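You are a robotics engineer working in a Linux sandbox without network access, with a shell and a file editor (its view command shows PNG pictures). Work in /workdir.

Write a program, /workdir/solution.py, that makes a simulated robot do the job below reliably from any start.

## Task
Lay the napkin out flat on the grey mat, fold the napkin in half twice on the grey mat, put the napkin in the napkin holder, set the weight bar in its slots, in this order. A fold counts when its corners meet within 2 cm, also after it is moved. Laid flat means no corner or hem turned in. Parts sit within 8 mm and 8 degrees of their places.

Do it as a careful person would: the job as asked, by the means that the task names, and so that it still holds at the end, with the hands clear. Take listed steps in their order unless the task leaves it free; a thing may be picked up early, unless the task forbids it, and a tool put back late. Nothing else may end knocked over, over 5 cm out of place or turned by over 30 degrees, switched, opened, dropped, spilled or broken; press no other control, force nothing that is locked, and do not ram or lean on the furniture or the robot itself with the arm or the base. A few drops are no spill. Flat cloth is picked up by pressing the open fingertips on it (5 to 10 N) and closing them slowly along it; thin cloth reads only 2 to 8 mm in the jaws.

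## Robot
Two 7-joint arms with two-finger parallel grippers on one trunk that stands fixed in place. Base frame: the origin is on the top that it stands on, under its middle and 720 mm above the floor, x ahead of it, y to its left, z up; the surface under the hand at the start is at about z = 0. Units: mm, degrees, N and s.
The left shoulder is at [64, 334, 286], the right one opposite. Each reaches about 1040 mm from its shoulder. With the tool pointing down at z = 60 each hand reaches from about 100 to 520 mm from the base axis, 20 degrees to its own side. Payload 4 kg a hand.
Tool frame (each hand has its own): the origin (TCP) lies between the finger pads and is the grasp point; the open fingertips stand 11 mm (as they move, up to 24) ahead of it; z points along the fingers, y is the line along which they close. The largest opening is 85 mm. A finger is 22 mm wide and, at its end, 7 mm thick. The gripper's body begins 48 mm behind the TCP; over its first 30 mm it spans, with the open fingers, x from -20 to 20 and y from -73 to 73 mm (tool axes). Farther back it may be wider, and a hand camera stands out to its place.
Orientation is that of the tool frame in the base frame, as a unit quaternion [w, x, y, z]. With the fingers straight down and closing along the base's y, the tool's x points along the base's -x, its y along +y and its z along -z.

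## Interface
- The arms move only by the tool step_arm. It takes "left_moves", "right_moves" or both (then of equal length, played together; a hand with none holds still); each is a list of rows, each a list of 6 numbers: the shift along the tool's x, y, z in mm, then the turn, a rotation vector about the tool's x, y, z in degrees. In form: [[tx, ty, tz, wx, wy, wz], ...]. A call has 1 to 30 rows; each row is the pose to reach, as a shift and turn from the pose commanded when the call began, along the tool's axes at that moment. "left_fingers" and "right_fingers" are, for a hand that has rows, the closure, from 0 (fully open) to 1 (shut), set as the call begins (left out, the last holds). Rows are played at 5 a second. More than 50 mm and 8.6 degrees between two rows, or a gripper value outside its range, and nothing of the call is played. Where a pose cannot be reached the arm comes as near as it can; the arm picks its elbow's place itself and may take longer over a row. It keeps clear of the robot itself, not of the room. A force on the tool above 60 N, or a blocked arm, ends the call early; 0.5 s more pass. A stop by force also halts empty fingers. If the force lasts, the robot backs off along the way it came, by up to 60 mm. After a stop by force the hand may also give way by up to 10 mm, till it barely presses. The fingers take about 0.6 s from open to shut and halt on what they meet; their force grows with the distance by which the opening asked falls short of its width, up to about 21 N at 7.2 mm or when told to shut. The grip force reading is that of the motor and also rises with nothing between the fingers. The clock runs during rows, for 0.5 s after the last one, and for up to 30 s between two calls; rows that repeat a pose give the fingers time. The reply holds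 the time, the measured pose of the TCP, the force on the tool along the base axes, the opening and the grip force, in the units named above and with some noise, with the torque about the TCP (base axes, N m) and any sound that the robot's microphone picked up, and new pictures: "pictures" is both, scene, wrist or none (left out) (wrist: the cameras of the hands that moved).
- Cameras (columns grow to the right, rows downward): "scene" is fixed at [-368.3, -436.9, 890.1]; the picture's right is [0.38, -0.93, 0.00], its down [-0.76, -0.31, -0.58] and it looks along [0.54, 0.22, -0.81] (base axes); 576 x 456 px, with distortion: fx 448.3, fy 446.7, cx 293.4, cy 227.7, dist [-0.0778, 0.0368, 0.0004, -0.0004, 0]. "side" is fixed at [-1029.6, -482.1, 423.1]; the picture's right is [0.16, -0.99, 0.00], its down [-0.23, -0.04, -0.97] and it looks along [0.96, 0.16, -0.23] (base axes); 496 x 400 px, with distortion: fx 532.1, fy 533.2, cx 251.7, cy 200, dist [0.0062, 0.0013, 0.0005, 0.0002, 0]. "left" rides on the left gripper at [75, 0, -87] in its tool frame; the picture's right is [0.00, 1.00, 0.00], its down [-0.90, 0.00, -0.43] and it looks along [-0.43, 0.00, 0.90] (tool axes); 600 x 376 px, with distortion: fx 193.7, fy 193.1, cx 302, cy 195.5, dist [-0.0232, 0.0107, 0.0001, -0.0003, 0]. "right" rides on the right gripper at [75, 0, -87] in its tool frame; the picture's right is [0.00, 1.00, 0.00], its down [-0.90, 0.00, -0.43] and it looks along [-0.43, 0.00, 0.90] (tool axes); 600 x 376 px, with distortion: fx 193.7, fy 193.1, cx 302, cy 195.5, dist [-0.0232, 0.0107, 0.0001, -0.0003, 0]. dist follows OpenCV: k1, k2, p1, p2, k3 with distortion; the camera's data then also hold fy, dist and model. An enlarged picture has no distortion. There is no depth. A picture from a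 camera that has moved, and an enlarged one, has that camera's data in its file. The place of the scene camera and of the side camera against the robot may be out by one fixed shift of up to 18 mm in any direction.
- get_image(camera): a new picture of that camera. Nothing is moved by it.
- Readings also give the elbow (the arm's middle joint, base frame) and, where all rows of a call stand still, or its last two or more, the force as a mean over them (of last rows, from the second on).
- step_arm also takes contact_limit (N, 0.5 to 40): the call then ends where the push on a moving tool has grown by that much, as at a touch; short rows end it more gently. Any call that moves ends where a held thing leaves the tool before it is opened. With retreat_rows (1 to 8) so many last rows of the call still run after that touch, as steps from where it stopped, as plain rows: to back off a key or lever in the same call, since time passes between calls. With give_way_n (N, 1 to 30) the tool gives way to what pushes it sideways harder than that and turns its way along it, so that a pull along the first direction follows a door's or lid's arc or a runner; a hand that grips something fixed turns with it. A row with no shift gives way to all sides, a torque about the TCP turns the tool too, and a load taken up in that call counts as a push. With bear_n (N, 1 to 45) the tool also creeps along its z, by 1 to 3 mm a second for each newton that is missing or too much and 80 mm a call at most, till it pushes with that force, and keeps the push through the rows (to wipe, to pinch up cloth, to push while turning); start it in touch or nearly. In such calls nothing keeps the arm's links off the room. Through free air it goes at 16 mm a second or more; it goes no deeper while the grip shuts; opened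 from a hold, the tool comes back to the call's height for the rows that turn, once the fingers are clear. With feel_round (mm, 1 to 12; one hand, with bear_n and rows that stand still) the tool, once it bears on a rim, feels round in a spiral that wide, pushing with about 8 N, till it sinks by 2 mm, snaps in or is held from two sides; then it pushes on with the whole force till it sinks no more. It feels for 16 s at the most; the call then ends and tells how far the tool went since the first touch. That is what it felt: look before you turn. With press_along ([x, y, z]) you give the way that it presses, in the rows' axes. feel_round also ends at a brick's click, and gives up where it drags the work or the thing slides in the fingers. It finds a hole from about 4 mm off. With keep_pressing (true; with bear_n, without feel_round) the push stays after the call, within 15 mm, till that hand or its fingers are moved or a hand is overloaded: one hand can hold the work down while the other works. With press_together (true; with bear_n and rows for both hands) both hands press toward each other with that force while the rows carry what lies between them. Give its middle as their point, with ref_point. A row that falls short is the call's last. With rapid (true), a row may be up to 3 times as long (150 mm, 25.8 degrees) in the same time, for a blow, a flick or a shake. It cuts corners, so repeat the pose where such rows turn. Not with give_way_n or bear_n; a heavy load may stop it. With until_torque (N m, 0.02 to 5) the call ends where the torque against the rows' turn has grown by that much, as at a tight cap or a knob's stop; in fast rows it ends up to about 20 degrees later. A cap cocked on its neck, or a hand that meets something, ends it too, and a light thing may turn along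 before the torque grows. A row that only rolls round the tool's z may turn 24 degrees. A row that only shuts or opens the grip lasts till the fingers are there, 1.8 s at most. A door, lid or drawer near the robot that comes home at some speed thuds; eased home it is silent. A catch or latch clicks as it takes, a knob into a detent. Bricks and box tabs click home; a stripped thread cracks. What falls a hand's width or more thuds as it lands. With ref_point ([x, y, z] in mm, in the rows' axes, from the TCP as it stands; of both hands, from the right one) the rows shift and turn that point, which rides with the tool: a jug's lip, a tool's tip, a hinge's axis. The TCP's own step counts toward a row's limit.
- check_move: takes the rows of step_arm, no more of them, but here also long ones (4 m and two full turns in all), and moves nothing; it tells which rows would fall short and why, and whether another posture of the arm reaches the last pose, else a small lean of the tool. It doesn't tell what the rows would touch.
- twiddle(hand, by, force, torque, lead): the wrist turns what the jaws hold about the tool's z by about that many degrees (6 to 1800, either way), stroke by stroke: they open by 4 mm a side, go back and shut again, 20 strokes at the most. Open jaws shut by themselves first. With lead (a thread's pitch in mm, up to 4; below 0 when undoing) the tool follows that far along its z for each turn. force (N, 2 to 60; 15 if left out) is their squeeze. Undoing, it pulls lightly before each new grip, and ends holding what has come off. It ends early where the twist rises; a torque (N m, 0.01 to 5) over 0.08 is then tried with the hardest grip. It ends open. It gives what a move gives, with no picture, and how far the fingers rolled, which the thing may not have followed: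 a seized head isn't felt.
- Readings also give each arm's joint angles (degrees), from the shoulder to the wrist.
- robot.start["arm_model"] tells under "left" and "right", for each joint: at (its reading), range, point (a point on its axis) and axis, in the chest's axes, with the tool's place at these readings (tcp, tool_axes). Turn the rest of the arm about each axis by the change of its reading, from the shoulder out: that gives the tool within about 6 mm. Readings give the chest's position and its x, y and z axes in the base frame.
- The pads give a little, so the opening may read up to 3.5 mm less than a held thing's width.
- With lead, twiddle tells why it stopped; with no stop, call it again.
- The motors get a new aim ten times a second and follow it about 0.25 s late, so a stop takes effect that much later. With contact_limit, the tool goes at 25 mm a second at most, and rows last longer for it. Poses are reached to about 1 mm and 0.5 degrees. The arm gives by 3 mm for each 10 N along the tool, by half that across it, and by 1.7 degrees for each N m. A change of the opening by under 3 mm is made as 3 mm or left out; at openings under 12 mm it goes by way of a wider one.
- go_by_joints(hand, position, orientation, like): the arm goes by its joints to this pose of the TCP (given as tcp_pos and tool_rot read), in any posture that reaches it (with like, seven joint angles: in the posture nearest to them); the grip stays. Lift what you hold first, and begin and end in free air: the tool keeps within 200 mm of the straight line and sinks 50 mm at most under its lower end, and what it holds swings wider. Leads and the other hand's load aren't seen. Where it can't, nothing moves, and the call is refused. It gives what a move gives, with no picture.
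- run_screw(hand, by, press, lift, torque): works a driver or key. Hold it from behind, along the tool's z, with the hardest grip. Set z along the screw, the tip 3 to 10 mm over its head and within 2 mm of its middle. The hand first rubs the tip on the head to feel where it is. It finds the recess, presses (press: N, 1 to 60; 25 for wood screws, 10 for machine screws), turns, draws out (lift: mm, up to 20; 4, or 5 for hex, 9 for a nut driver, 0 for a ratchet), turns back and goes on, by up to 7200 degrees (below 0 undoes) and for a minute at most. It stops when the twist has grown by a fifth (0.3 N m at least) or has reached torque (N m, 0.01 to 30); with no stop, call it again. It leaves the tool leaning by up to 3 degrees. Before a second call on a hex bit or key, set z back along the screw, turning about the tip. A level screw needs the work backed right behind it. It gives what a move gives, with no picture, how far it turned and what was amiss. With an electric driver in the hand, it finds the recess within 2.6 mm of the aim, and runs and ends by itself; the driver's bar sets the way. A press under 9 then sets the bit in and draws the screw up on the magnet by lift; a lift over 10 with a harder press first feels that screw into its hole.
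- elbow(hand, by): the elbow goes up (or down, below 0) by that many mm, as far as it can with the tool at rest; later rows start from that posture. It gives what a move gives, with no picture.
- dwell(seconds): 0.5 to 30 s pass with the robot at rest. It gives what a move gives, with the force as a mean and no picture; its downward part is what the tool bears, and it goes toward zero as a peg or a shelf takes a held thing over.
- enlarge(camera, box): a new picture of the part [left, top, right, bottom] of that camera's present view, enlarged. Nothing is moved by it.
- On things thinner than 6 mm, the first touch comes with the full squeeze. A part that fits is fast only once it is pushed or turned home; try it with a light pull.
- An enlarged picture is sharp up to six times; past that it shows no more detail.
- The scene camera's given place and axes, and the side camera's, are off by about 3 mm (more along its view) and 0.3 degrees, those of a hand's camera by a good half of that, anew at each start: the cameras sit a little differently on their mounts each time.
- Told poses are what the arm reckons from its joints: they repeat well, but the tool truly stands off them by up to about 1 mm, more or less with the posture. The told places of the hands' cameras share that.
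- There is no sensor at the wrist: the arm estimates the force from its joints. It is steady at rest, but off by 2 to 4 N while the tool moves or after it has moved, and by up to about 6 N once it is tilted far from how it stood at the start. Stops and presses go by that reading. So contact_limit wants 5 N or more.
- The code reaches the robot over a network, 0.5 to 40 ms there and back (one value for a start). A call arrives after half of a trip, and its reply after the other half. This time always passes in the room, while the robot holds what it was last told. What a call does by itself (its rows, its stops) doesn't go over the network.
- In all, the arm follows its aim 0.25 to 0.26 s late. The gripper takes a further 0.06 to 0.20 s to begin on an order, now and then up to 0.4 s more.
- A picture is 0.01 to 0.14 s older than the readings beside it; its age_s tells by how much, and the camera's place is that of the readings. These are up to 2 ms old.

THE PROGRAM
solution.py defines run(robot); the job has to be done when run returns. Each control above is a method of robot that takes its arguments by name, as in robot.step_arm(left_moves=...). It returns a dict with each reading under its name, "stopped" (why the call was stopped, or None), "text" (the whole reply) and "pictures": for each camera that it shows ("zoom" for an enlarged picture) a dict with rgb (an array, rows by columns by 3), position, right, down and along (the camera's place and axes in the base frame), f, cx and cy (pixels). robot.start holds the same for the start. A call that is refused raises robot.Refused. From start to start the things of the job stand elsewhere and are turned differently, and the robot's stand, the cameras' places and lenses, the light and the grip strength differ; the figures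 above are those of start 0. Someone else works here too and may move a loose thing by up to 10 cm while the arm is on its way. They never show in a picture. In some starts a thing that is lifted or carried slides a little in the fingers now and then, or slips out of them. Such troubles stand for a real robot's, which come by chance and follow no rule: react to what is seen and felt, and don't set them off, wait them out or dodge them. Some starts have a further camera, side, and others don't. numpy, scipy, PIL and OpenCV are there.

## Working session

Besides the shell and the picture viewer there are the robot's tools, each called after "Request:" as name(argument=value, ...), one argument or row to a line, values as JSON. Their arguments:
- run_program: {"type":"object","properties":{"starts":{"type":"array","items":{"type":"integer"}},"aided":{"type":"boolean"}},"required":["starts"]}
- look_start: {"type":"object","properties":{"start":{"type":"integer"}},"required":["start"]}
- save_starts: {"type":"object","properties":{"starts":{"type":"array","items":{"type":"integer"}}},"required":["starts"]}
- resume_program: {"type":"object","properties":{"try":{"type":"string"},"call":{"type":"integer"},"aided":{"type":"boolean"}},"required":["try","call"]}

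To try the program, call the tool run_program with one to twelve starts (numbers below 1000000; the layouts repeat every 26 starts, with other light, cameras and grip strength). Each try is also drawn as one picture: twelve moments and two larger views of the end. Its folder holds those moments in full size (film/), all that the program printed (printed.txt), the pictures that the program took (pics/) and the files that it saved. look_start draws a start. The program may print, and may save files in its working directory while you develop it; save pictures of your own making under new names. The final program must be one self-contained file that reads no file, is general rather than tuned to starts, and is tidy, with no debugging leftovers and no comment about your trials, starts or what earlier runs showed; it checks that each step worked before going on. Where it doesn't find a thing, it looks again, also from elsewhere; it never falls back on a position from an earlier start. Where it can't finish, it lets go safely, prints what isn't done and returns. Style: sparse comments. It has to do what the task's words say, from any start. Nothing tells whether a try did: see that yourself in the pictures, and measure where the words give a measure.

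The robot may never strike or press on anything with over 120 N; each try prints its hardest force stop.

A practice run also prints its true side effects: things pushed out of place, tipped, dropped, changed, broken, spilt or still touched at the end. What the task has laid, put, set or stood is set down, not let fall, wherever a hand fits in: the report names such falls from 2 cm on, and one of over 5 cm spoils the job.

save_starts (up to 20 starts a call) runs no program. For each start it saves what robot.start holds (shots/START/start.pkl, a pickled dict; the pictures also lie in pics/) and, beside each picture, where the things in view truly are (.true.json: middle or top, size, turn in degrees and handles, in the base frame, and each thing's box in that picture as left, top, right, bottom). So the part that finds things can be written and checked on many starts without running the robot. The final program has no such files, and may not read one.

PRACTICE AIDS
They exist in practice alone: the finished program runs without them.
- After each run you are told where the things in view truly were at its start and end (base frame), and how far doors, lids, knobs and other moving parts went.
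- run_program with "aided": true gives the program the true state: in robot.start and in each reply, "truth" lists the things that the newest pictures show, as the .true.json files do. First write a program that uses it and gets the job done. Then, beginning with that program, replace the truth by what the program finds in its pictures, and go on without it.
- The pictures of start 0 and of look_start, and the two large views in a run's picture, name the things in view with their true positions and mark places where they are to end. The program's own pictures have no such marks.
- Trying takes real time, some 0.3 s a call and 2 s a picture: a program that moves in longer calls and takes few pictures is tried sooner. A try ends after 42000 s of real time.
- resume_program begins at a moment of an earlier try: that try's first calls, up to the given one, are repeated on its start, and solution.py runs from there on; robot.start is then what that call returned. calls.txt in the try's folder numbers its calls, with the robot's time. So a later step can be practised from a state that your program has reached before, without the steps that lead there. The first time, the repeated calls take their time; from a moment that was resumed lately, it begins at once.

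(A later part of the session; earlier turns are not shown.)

View /workdir/w/m0.png

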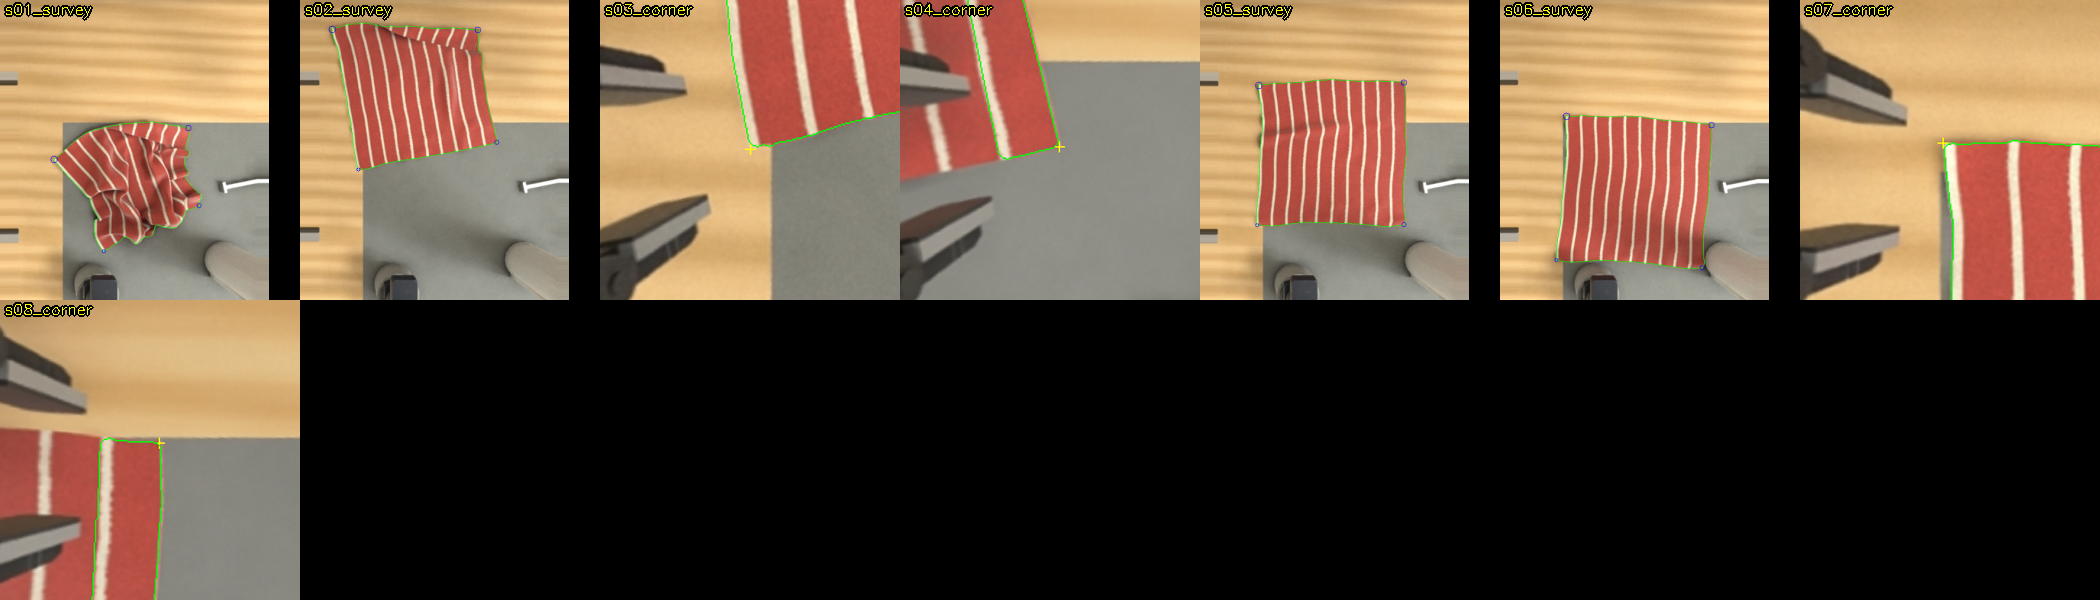

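```bash
cd /workdir; cat mk.sh; wc -l src/*; cat src/a_core.py; cat src/b_see.py
```

```text
cd /workdir
if [ -n "$1" ]; then cat src/*.py w/dev.py > solution.py; [ -f "$1" ] && cat "$1" >> solution.py; else cat src/*.py > solution.py; fi
python3 -m py_compile solution.py && wc -l solution.py
  158 src/a_core.py
  245 src/b_see.py
   99 src/c_hands.py
  303 src/d_job.py
  805 total
"""Lay a napkin flat, fold it twice, put it in its holder and set the weight bar on it."""
from itertools import combinations

import cv2
import numpy as np
from scipy.spatial.transform import Rotation

HANDS = ('left', 'right')
TIP = 24.0                                 # shut fingertips ahead of the TCP
WRIST = 333.0                              # wrist behind the shut fingertips
CAMERA = np.array([75.0, 0.0, -87.0])      # hand camera in the tool frame
OPENING = 85.0
BASES = {'left': np.array([60.0, 330.0]), 'right': np.array([60.0, -330.0])}
BASE_RADIUS = 46.0                         # of the arms' feet and of the trunk's foot
HOVER = 75.0

SIDE = 375.0                               # of the napkin
BITE, INSET = 31.0, 7.5                    # cloth gathered at a corner; fingers' middle from the side hem
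STAGGER = 8.0                              # between two layers, so that the lower can be wedged under the upper
MAT = [(0, 230, 260)]                      # shapes seen from above, as boxes: offset, half length, half width
HOLDER = [(0, 117.5, 117.5)]
BAR = [(-68, 54, 5), (68, 54, 5), (-124.7, 3.3, 14), (124.7, 3.3, 14)]
BAR_END = [(0, 3.3, 14)]
KNOB = [(0, 11, 11)]
RIM, POSTS = 20.0, 42.0                    # heights of the holder


class Failed(Exception):
    pass


def unit(v):
    v = np.asarray(v, float)
    return v / max(np.linalg.norm(v), 1e-9)


def heading(v):
    return float(np.degrees(np.arctan2(v[1], v[0])))


def direction(degrees):
    return np.array([np.cos(np.radians(degrees)), np.sin(np.radians(degrees))])


def left_of(v):
    return np.array([-v[1], v[0]])


def wrap(degrees, low, period=180.0):
    return (degrees - low) % period + low


def at(p, z):
    return np.array([p[0], p[1], z], float)


def each(value, hand):
    return value[hand] if isinstance(value, dict) else value


def tool(yaw, toward=180.0, lean=0.0):
    """Fingers down, closing along the heading yaw + 90, their tips swung to the heading `toward`."""
    axis = at(-left_of(direction(toward)), 0)
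    turn = Rotation.from_rotvec(axis * lean, degrees=True) * Rotation.from_euler('z', yaw, degrees=True)
    return turn.as_matrix() @ np.diag([-1.0, 1.0, -1.0])


def slanted(yaw=0.0):
    """The tool leaning so that its camera looks straight down."""
    return tool(yaw, yaw + 180, 25)


def reachable(hand, p, yaw, free=False):
    """The most upright tool that reaches p; unless free, it leans only about its closing axis."""
    out = np.asarray(p[:2]) - BASES[hand]
    back = unit(out) if free else direction(yaw) * np.sign(direction(yaw) @ out)
    for lean in range(0, 41):
        if np.linalg.norm(out + back * WRIST * np.sin(np.radians(lean))) > 268:
            return tool(yaw, heading(-back), lean)
    return None


def touch_height(R, opening):
    """Height of the shut fingertips' place at which the fingers meet the table."""
    drawn_back = np.interp(opening, [0, 40, 50, 65, 85], [0, 0, 1.5, 5, 12])
    return 11 * abs(R[2, 0]) + (7 + opening / 2) * abs(R[2, 1]) + drawn_back * R[2, 2]


class Arms:
    """Moves the hands; a pose is (place of the shut fingertips, rotation matrix)."""

    def __init__(self, robot):
        self.robot = robot
        self.now = robot.start

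    def pose(self, hand):
        w, x, y, z = self.now[hand + '_tool_rot']
        R = Rotation.from_quat([x, y, z, w]).as_matrix()
        return np.array(self.now[hand + '_tcp_pos'], float) + TIP * R[:, 2], R

    def tip(self, hand):
        return self.pose(hand)[0]

    def width(self, hand):
        return self.now[hand + '_grip_width']

    def force(self, hand):
        return np.array(self.now[hand + '_wrist_force'], float)

    def step(self, rows, opening=None, **options):
        for hand, moves in rows.items():
            options[hand + '_moves'] = moves
            if opening is not None:
                options[hand + '_fingers'] = float(1 - each(opening, hand) / OPENING)
        self.now = self.robot.step_arm(**options)
        stopped = self.now['stopped']
        if stopped and 'held thing' not in stopped and 'contact_limit' not in options:
            raise Failed('an arm was stopped: ' + stopped)
        return not stopped

    def stay(self, hands, rows=1, **options):
        return self.step({hand: [[0.0] * 6] * rows for hand in hands}, **options)

    def move(self, routes, pace=44.0, **options):
        """Takes each hand through its list of poses, in step with the other. False if it was stopped."""
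        paths = {hand: [self.pose(hand)] for hand in routes}
        for leg in range(max(map(len, routes.values()))):
            legs, count = {}, 1
            for hand, route in routes.items():
                p0, R0 = paths[hand][-1]
                p1, R1 = route[min(leg, len(route) - 1)]
                turn = Rotation.from_matrix(R0.T @ R1).as_rotvec()
                legs[hand] = p0, p1 - p0, R0, turn
                count = max(count, np.linalg.norm(p1 - p0) / pace, np.degrees(np.linalg.norm(turn)) / 7.8)
            count = int(np.ceil(count))
            for hand, (p0, shift, R0, turn) in legs.items():
                paths[hand] += [(p0 + shift * k / count, R0 @ Rotation.from_rotvec(turn * k / count).as_matrix())
                                for k in range(1, count + 1)]
        total = len(next(iter(paths.values())))
        for first in range(1, total, 30):
            rows = {hand: self.rows(hand, path[first:first + 30]) for hand, path in paths.items()}
            if not self.step(rows, **options):
                return False
        return True

    def rows(self, hand, path):
        p0, R0 = self.pose(hand)
        return [[*map(float, R0.T @ (p - TIP * R[:, 2] - p0 + TIP * R0[:, 2])),
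                 *map(float, Rotation.from_matrix(R0.T @ R).as_rotvec(degrees=True))] for p, R in path]

    def shift(self, shifts, **options):
        return self.move({hand: [(self.tip(hand) + d, self.pose(hand)[1])] for hand, d in shifts.items()}, **options)


def camera_pose(place, R):
    return np.asarray(place, float) - R @ CAMERA + TIP * R[:, 2], R


def project(picture, points):
    axes = np.array([picture['right'], picture['down'], picture['along']], float)
    q = (np.asarray(points, float) - picture['position']) @ axes.T
    x, y = (q[..., i] / np.maximum(q[..., 2], 1e-3) for i in (0, 1))
    if picture.get('dist') is not None:
        k1, k2, p1, p2, k3 = picture['dist']
        r2 = np.minimum(x * x + y * y, 6.0)
        k = 1 + r2 * (k1 + r2 * (k2 + r2 * k3))
        x, y = (x * k + 2 * p1 * x * y + p2 * (r2 + 2 * x * x), y * k + p1 * (r2 + 2 * y * y) + 2 * p2 * x * y)
    return np.stack([picture['cx'] + picture['f'] * x, picture['cy'] + picture.get('fy', picture['f']) * y], -1)


def disc(radius):
    return cv2.getStructuringElement(cv2.MORPH_ELLIPSE, (2 * int(radius) + 1,) * 2)


def opened(mask, radius):
    return cv2.morphologyEx(mask.astype(np.uint8), cv2.MORPH_OPEN, disc(radius)) > 0


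def closed(mask, radius):
    return cv2.morphologyEx(mask.astype(np.uint8), cv2.MORPH_CLOSE, disc(radius)) > 0


def grown(mask, radius):
    return cv2.dilate(mask.astype(np.uint8), disc(radius)) > 0


def largest(mask):
    count, labels, stats, _ = cv2.connectedComponentsWithStats(mask.astype(np.uint8))
    return labels == 1 + np.argmax(stats[1:, cv2.CC_STAT_AREA]) if count > 1 else mask


class Plan:
    """A picture redrawn as seen from straight above, on a level plane; rows run along x, columns along y."""

    def __init__(self, picture, low, high, z=0.0, cell=1.5, fingers=False):
        self.low, self.cell = np.array(low, float), cell
        x, y = np.meshgrid(np.arange(low[0], high[0], cell), np.arange(low[1], high[1], cell), indexing='ij')
        self.xy = np.stack([x, y], -1)
        uv = project(picture, np.stack([x, y, np.full_like(x, z)], -1)).astype(np.float32)
        height, width = picture['rgb'].shape[:2]
        self.seen = (uv > 1).all(-1) & (uv < [width - 2, height - 2]).all(-1)
        if fingers:
            u, v = (uv - [picture['cx'], picture['cy']]).transpose(2, 0, 1) / picture['f']
            self.seen &= (v < 0.05) | (np.abs(u) > 0.6 + v)
        self.rgb = cv2.remap(np.asarray(picture['rgb'], np.float32), uv[..., 0], uv[..., 1], cv2.INTER_LINEAR,
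                             borderMode=cv2.BORDER_REPLICATE) + 4

    def outline(self, mask):
        contours, _ = cv2.findContours(mask.astype(np.uint8), cv2.RETR_EXTERNAL, cv2.CHAIN_APPROX_NONE)
        return max(contours, key=len)[:, 0, ::-1] * self.cell + self.low

    def wood(self):
        """About one on the wooden top, about zero on everything grey, black or red."""
        yellow = cv2.GaussianBlur(self.rgb[..., 1] - self.rgb[..., 2], (0, 0), 0.7)
        low, high = np.percentile(yellow[self.seen], (15, 92))
        return np.clip((yellow - low) / max(high - low, 10), 0, 0.8) / 0.8

    def match(self, values, boxes, yaws, where=True):
        """Score, place and heading at which a shape stands out best; a box is (offset, half length, half width)."""
        half = int((max(np.hypot(abs(offset) + a, b) for offset, a, b in boxes) + 10) / self.cell)
        grid = np.stack(np.mgrid[-half:half + 1, -half:half + 1], -1).astype(np.float32) * self.cell
        best = (-np.inf, None, None)
        for yaw in yaws:
            u, v = grid @ direction(yaw), grid @ left_of(direction(yaw))
            inside = np.max([np.minimum(a - abs(u - offset), b - abs(v)) for offset, a, b in boxes], 0)
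            shape = np.clip(inside / self.cell + 0.5, 0, 1).astype(np.float32)
            kernel = shape - cv2.GaussianBlur(shape, (0, 0), 5 / self.cell)
            score = cv2.filter2D(values.astype(np.float32), -1, kernel / (kernel * shape).sum())
            score = np.where(where, score, -1)
            index = np.unravel_index(np.argmax(score), score.shape)
            if score[index] > best[0]:
                best = float(score[index]), self.xy[index].copy(), float(yaw)
        return best

    def corner(self, mask, guess, outward, reach=45.0):
        """The mask's corner near a guess and the directions of its two hems, the clockwise one first."""
        contours, _ = cv2.findContours(mask.astype(np.uint8), cv2.RETR_EXTERNAL, cv2.CHAIN_APPROX_NONE)
        cells = np.concatenate([np.zeros((0, 2), int)] + [c[:, 0, ::-1] for c in contours if len(c) > 80])
        points = cells[~grown(~self.seen, 5 / self.cell)[tuple(cells.T)]] * self.cell + self.low
        near = points[np.linalg.norm(points - guess, axis=1) < reach]
        if len(near) < 20:
            return None
        tip = near[np.argmax(near @ outward)]
        away = np.linalg.norm(points - tip, axis=1)
        lines = []
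        for side in (1, -1):
            hem = points[(away > 7) & (away < 36) & (side * (points - tip) @ left_of(outward) > 0)]
            if len(hem) < 10:
                return None
            line = cv2.fitLine(hem.astype(np.float32), cv2.DIST_HUBER, 1.0, 0.01, 0.01)[:, 0].astype(float)
            lines.append((line[2:], line[:2] * np.sign(line[:2] @ (line[2:] - tip))))
        (a, u), (b, v) = lines
        if abs(u @ v) > 0.6:
            return None
        crossing = a + np.linalg.solve(np.array([u, -v]).T, b - a)[0] * u
        return (crossing if np.linalg.norm(crossing - tip) < 8 else tip), u, v

    def edge(self, mask, p, way, half=6.0):
        """The point at which a line from p leaves the mask for good."""
        offsets = self.xy[mask] - p
        along = offsets[np.abs(offsets @ left_of(way)) < half] @ way
        if len(along) < 30:
            raise Failed('the napkin is not where it was expected')
        return p + way * np.sort(along)[-int(half / self.cell)]

    def stripes(self):
        return opened(self.cloth() & ~self.red(), 1.5 / self.cell)

    def first_stripe(self, p, way):
        """How far from p the middle of the first stripe lies that crosses a line, or None."""
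        offsets = self.xy[self.stripes()] - p
        along = offsets[(np.abs(offsets @ left_of(way)) < 8) & (offsets @ way > 22) & (offsets @ way < 75)] @ way
        if len(along) * self.cell ** 2 < 50:
            return None
        return np.median(along[along < np.percentile(along, 5) + 10])

    def stripe_ends(self, start):
        """Where the stripes that cross the row at x = start end or jump sideways, as they do at an upper hem."""
        _, labels = cv2.connectedComponents(self.stripes().astype(np.uint8))
        first, span, ends = int((start - self.low[0]) / self.cell), int(2.5 / self.cell), []
        for label in np.unique(labels[first])[1:]:
            stripe = (labels == label)[first:]
            rows = np.count_nonzero(stripe.any(1))
            if rows * self.cell > 20:
                middle = (stripe[:rows] * self.xy[0, :, 1]).sum(1) / stripe[:rows].sum(1)
                jumps = np.abs(middle[2 * span:] - middle[:-2 * span])[:-span // 2]
                last = np.argmax(jumps) + span if jumps.max() > 3.5 else rows - 1
                ends.append((start + last * self.cell, middle[last - span]))
        return np.array(ends).reshape(-1, 2)

    def red(self):
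        r, g, b = np.log(cv2.GaussianBlur(self.rgb, (0, 0), 0.7)).transpose(2, 0, 1)
        return (r + b - 2 * g > 0.26) & (r - g > 0.3) & (r > np.log(35)) & self.seen

    def cloth(self):
        """The red cloth together with its light stripes."""
        red = opened(self.red(), 1)
        if not red.any():
            return red
        r, g, b = cv2.GaussianBlur(self.rgb, (0, 0), 0.7).transpose(2, 0, 1).copy()
        spread = 6 / self.cell
        shade = cv2.GaussianBlur(r * red, (0, 0), spread) / (cv2.GaussianBlur(red.astype(np.float32), (0, 0), spread) + 1e-6)
        stripes = b > 1.2 * cv2.morphologyEx(b, cv2.MORPH_OPEN, disc(10 / self.cell))
        stripes &= grown(red, 10 / self.cell) & self.seen & (g / b < 1.09 * np.median((g / b)[red])) & (r > 0.88 * shade)
        return opened(closed(red | stripes, 4.5 / self.cell), 4.5 / self.cell)


def solid(plan):
    return 1 - plan.wood()


def slender(plan):
    return cv2.morphologyEx(plan.wood(), cv2.MORPH_BLACKHAT, disc(10 / plan.cell))


def locate(picture, feature, boxes, z, low, high, yaws):
    """Finds a shape whose middle lies between two points, at first roughly and then finely."""
    size = max(np.hypot(abs(offset) + a, b) for offset, a, b in boxes) + 20
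    for cell in (2.0, 0.8):
        plan = Plan(picture, np.subtract(low, size), np.add(high, size), z, cell)
        where = ((plan.xy >= low) & (plan.xy <= high)).all(-1)
        score, place, yaw = plan.match(feature(plan), boxes, yaws, where)
        low, high, yaws = place - 5, place + 5, yaw + np.arange(-1.5, 1.6, 0.25)
    return score, place, yaw


def polygon_area(points):
    x, y = points[..., 0], points[..., 1]
    return (x * np.roll(y, -1, -1) - y * np.roll(x, -1, -1)).sum(-1) / 2


class Cloth:
    """The napkin's outline. Corners go near-left, near-right, far-right, far-left; side i starts at corner i."""

    def __init__(self, plan, mask):
        self.outline = plan.outline(mask)
        if polygon_area(self.outline) < 0:
            self.outline = self.outline[::-1]
        self.area = polygon_area(self.outline)
        self.contour = self.outline.astype(np.float32)
        hull = cv2.approxPolyDP(cv2.convexHull(self.contour), 2.0, True)[:, 0].astype(float)
        if len(hull) < 4:
            hull = cv2.convexHull(self.contour)[:, 0].astype(float)
        fours = hull[np.array(list(combinations(range(len(hull)), 4)))]
        four = fours[np.argmax(np.abs(polygon_area(fours)))]
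        if polygon_area(four) < 0:
            four = four[::-1]
        sides = np.array([unit(v) for v in np.roll(four, -1, 0) - four])
        self.corners = np.roll(four, -np.argmax(np.roll(sides[:, 1], 2) - sides[:, 1]), 0)
        self.lengths = np.linalg.norm(np.roll(self.corners, -1, 0) - self.corners, axis=1)
        self.centre = self.corners.mean(0)
        self.square = np.array([self.sharp_corner(i) for i in range(4)])
        near_left, near_right, far_right, far_left = self.square
        self.far = unit(far_left + far_right - near_left - near_right - left_of(far_left + near_left - far_right - near_right))

    def measures(self, width, depth, slack, fill):
        """Whether the outline is a rectangle of about that size."""
        diagonals = np.linalg.norm(self.corners[:2] - self.corners[2:], axis=1)
        return (np.all(np.abs(self.lengths - [width, depth] * 2) < slack) and np.ptp(diagonals) < 2 * slack
                and self.area > fill * width * depth)

    def middle(self):
        moments = cv2.moments(self.contour)
        return np.array([moments['m10'], moments['m01']]) / moments['m00']

    def side_points(self, i):
        a, b = (np.argmin(np.linalg.norm(self.outline - self.corners[k % 4], axis=1)) for k in (i, i + 1))
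        return np.roll(self.outline, -a, 0)[:(b - a) % len(self.outline) + 1]

    def sharp_corner(self, i):
        """Where the two hems that meet at a corner cross."""
        lines = []
        for side in (i - 1, i):
            points = self.side_points(side)
            away = np.linalg.norm(points - self.corners[i], axis=1)
            points = points[(away > 10) & (away < 60)].astype(np.float32)
            if len(points) < 5:
                return self.corners[i]
            lines.append(cv2.fitLine(points, cv2.DIST_HUBER, 1.5, 0.01, 0.01)[:, 0].astype(float))
        a, b = lines
        t = np.linalg.lstsq(np.array([a[:2], -b[:2]]).T, b[2:] - a[2:], rcond=1e-2)[0]
        crossing = a[2:] + t[0] * a[:2]
        return crossing if np.linalg.norm(crossing - self.corners[i]) < 15 else self.corners[i]

    def depth(self, p):
        """How far p lies inside the outline."""
        return cv2.pointPolygonTest(self.contour, (float(p[0]), float(p[1])), True)

    def inside(self, p, depth):
        """The first point from p toward the middle that lies so deep inside the outline."""
        way = unit(self.centre - p)
        for t in np.arange(0, np.linalg.norm(self.centre - p), 2.0):
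            if self.depth(p + t * way) >= depth:
                return p + t * way
        return self.centre

    def hem(self, corner, side, reach=70.0):
        """The direction in which a side leaves one of its corners."""
        points = self.side_points(side)
        near = np.linalg.norm(points - self.corners[corner], axis=1) < reach
        return unit(points[near].mean(0) - self.corners[corner])
```

```bash
cd /workdir; cat src/c_hands.py; cat w/dev.py
```

```text
class Hands(Arms):
    """What the fingers can do with cloth. Goals map a hand to (place on the table, rotation matrix)."""

    def hover(self, goals, opening=None, height=HOVER, **options):
        self.move({hand: [(at(p, height), R)] for hand, (p, R) in goals.items()}, opening=opening, pictures='wrist', **options)

    def rise(self, hands, height=HOVER, **options):
        self.move({hand: [(at(self.tip(hand), height), self.pose(hand)[1])] for hand in hands}, **options)

    def press(self, goals, opening, force=8.0, level=0.0):
        """Sets the fingertips down; gives the height at which each hand found the cloth."""
        lowest = {hand: touch_height(R, each(opening, hand)) for hand, (_, R) in goals.items()}
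        self.move({hand: [(at(p, level + z + lowest[hand]), R) for z in (25, 1.5)] for hand, (p, R) in goals.items()}, pace=25)
        for _ in range(5):
            self.stay(goals, 2, bear_n=force)
            if all(-self.force(hand) @ self.pose(hand)[1][:, 2] > force - 2.5 for hand in goals):
                break
        return {hand: self.tip(hand)[2] - lowest[hand] for hand in goals}

    def glide(self, goals, opening, floors, **options):
        self.move({hand: [(at(p, floors[hand] + touch_height(R, each(opening, hand))), R)] for hand, (p, R) in goals.items()},
                  opening=opening, **options)

    def drag(self, starts, ends, pace=20):
        """Presses shut fingers on the cloth and slides it."""
        self.hover(starts, 0)
        self.glide(ends, 0, self.press(starts, 0), pace=pace)
        self.shift({hand: -70 * self.pose(hand)[1][:, 2] for hand in ends})

    def pinch(self, goals, opening):
        """Gathers a ridge of cloth in each hand; one that wedges the fingers settles when they let go and shut again."""
        self.press(goals, opening)
        self.stay(goals, 1, bear_n=8.0, opening=0)
        for opening in (24, 32, 40):
            wedged = [hand for hand in goals if self.width(hand) > 5.5]
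            if wedged:
                self.stay(wedged, 1, opening=opening)
                self.stay(wedged, 1, opening=0)
        self.check_grip(goals)

    def holds(self, hand):
        return self.width(hand) > 1.1

    def check_grip(self, hands):
        if not all(self.holds(hand) for hand in hands):
            raise Failed('the napkin is not in the fingers')

    def carry(self, routes, **options):
        if not self.move(routes, **options):
            self.stay(routes)
            self.check_grip(routes)
            self.move({hand: route[-1:] for hand, route in routes.items()}, **options)
        self.check_grip(routes)

    def one_finger(self, posts, way, yaws, openings, gap, level=0.0):
        """One finger of each hand stands at its post, pressing, while the other moves just above the table."""
        def goals(opening):
            lean = {hand: min(np.degrees(np.arcsin(gap / (each(opening, hand) + 7))), 10) for hand in posts}
            return {hand: (p + each(opening, hand) / 2 * way, tool(yaws[hand], heading(way), lean[hand]))
                    for hand, p in posts.items()}
        self.move({hand: [(at(p, 45), R)] for hand, (p, R) in goals(openings[0]).items()}, opening=openings[0])
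        floors = self.press(goals(openings[0]), openings[0], 7.0, level)
        for opening in openings[1:]:
            self.glide(goals(opening), opening, floors)

    def plan(self, hand, middle, level=1.5, reach=110):
        """The surroundings of a point in the hand's newest picture."""
        return Plan(self.now['pictures'][hand], middle - reach, middle + reach, level, 0.75, fingers=True)

    def corner(self, hand, guess, outward):
        plan = self.plan(hand, guess)
        found = plan.corner(plan.cloth(), guess, unit(outward))
        if found is None:
            raise Failed('a corner of the napkin is not where it was expected')
        return found


class Edge:
    """The side of the napkin that the hands work on: its outward direction, and each hand's end and yaw."""

    def __init__(self, out, left, yaws):
        self.out, self.sides, self.yaws = out, {'left': left, 'right': -left}, yaws

    def place(self, hand, corner, ahead, inset=INSET):
        return corner + ahead * self.out - inset * self.sides[hand]

    def goals(self, corners, ahead, inset=INSET, lean=0.0):
        return {hand: (self.place(hand, p, each(ahead, hand), each(inset, hand)), tool(self.yaws[hand], heading(-self.out), lean))
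                for hand, p in corners.items()}

    def route(self, corners, *stations):
        """Poses beside the corners; a station is (how far ahead, height, lean of the tips against that way)."""
        return {hand: [(at(self.place(hand, p, each(ahead, hand)), z), tool(self.yaws[hand], heading(-self.out), lean))
                       for ahead, z, lean in stations] for hand, p in corners.items()}

    def corners(self, hands, guesses):
        return {hand: hands.corner(hand, p, self.out + self.sides[hand])[0] for hand, p in guesses.items()}




import sys, time, pickle
T0 = time.time(); LOG = open('log.txt', 'w'); NPIC = [0]
def log(*a): print(*a, file=LOG, flush=True)
def nap(r):
    for t in r.get('truth') or []:
        if t['name'] == 'napkin': return t
def brief(r, tag=''):
    s = '%-16s t%.1f r%.0f ' % (tag, r['time'], time.time() - T0)
    for h in HANDS:
        w, x, y, z = r[h + '_tool_rot']; R = Rotation.from_quat([x, y, z, w]).as_matrix()
        s += '%s%s F%s w%.1f ' % (h[0], np.round(np.array(r[h + '_tcp_pos']) + 24 * R[:, 2]).astype(int).tolist(), np.round(r[h + '_wrist_force']).astype(int).tolist(), r[h + '_grip_width'])
    s = s.replace(', ', ',')
    t = nap(r)
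    if t: s += '| %s %s %s' % (str(np.array(t['own_corners']).astype(int).tolist()).replace(' ', ''), t['lies_open'], t['top_z'])
    if r.get('stopped'): s += ' STOP ' + r['stopped'][14:110]
    log(s)
_step = Arms.step
def step(self, rows, opening=None, **o):
    f = sys._getframe(1)
    while f.f_code.co_name in ('move', 'stay', 'shift', 'step', 'glide', 'carry'): f = f.f_back
    try: ok = _step(self, rows, opening, **o)
    finally: brief(self.now, '%s:%d' % (f.f_code.co_name[:11], len(next(iter(rows.values())))))
    if 'short' in self.now['text'] and not self.now['stopped']: log('    TEXT', [l for l in self.now['text'].split('\n') if 'short' in l][0][:200])
    if f.f_code.co_name == 'pinch' and PT: log('    TEXT', self.now['text'].replace('\n', ' | ')[:PT])
    return ok
PT = 0
Arms.step = step
def save(name, rgb):
    NPIC[0] += 1
    cv2.imwrite('s%02d_%s.png' % (NPIC[0], name), np.ascontiguousarray(np.clip(rgb, 0, 255).astype(np.uint8)[..., ::-1]))
def draw(P, c=None, marks=()):
    im = np.clip(P.rgb, 0, 255).astype(np.uint8).copy()
    px = lambda p: tuple(int(round(v)) for v in ((np.array(p[:2]) - P.low) / P.cell)[::-1])
    if c is not None:
        for p in c.outline: im[px(p)[::-1]] = (0, 255, 0)
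        for i, p in enumerate(c.corners): cv2.circle(im, px(p), 3 + i, (0, 0, 255), 1)
    for p in marks: cv2.drawMarker(im, px(p), (255, 255, 0), 0, 8)
    return im[::-1, ::-1]
_survey = Job.survey
def survey(self, *a, **k):
    c = _survey(self, *a, **k)
    if c is not None:
        log('   SEEN area %.3f' % (c.area / SIDE ** 2), 'corners', c.corners.round().astype(int).tolist(), 'len', c.lengths.round().tolist(), 'square', c.square.round().astype(int).tolist())
    save('survey', draw(self.plan, c))
    return c
Job.survey = survey
_CAMS = {}
def snap(job, name, cam, P=None, half=None):
    r = job.robot
    if P is None: return save(name, r.get_image(camera=cam)['pictures'][cam]['rgb'])
    if cam in HANDS or cam not in _CAMS:
        try: _CAMS[cam] = r.get_image(camera=cam)['pictures'][cam]
        except Exception: return
    c = _CAMS[cam]
    u, v = project(c, np.array(P, float)); s = half * c['f'] / np.linalg.norm(np.array(P) - c['position'])
    H, W = c['rgb'].shape[:2]; k = H / W
    save(name, r.enlarge(camera=cam, box=[int(max(0, u - s)), int(max(0, v - s * k)), int(min(W, u + s)), int(min(H, v + s * k))])['pictures']['zoom']['rgb'])
_corner = Plan.corner
def corner(self, mask, guess, outward, *a, **k):
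    r = _corner(self, mask, guess, outward, *a, **k)
    log('   CORNER', np.round(guess), None if r is None else (r[0].round(1).tolist(), round(heading(r[1])), round(heading(r[2]))))
    im = draw(self, None, [] if r is None else [r[0]]).copy(); e = (mask & ~(cv2.erode(mask.astype(np.uint8), disc(1)) > 0))[::-1, ::-1]; im[e] = (0, 255, 0)
    c = (np.array(im.shape[:2]) - (np.array(guess) - self.low) / self.cell).astype(int); h = int(90 / self.cell)
    save('corner', im[max(0, c[0] - h):c[0] + h, max(0, c[1] - h):c[1] + h])
    return r
Plan.corner = corner
_locate = locate
def locate(picture, feature, boxes, z, low, high, yaws):
    r = _locate(picture, feature, boxes, z, low, high, yaws)
    name = [k for k in ('MAT', 'HOLDER', 'BAR', 'BAR_END', 'KNOB') if globals()[k] is boxes][0]
    log('   LOCATE %s z%.0f score %.2f %s %.2f' % (name, z, r[0], r[1].round(1), r[2]))
    if name != 'MAT' and PICS_LOCATE:
        s = 40 if name in ('BAR_END', 'KNOB') else 170
        P = Plan(picture, r[1] - s, r[1] + s, z, s / 170)
        u = direction(r[2])
        save(name, draw(P, None, [r[1] + (o + i * a) * u + j * b * left_of(u) for o, a, b in boxes for i in (1, -1) for j in (1, -1)]))
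    return r
PICS_LOCATE = False
_nih = Job.napkin_in_holder
def nih(self):
    c = _nih(self); t = nap(self.hands.now)
    log('   TRAY middle', c.middle().round(1), 'turn %.1f' % heading(c.far), 'len', c.lengths.round().tolist(), 'truth', t and t['centre'])
    save('tray', draw(self.plan, c)); return c
Job.napkin_in_holder = nih
def variant():
    n = int(open('/workdir/w/variant.txt').read()); open('/workdir/w/variant.txt', 'w').write(str(n + 1)); log('VARIANT', n); return n
def tips(job, name, hand='right'):
    save(name, job.robot.enlarge(camera=hand, box=[252, 190, 352, 253])['pictures']['zoom']['rgb'])
_tuck = Job.tuck
def tuck_(self, edge, posts, shorts, level=0.0):
    log('   TUCK', {k: (np.round(posts[k]).tolist(), round(float(shorts[k]), 1)) for k in posts}); return _tuck(self, edge, posts, shorts, level)
Job.tuck = tuck_
_ends = Plan.stripe_ends
def ends_(self, start):
    e = _ends(self, start); log('   ENDS', e.round().astype(int).tolist()); save('ends', draw(self, None, e)); return e
Plan.stripe_ends = ends_
_fs = Plan.first_stripe
def fs_(self, p, way):
    r = _fs(self, p, way); log('   STRIPE from', np.round(p), r and round(r, 1)); return r
Plan.first_stripe = fs_
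_edge = Plan.edge
def edge_(self, mask, p, way, half=6.0):
    r = _edge(self, mask, p, way, half); log('   EDGE', np.round(p), round(heading(way)), r.round(1)); return r
Plan.edge = edge_
def C(h): return np.array(nap(h.now)['own_corners'])[:, :2].astype(float)
```

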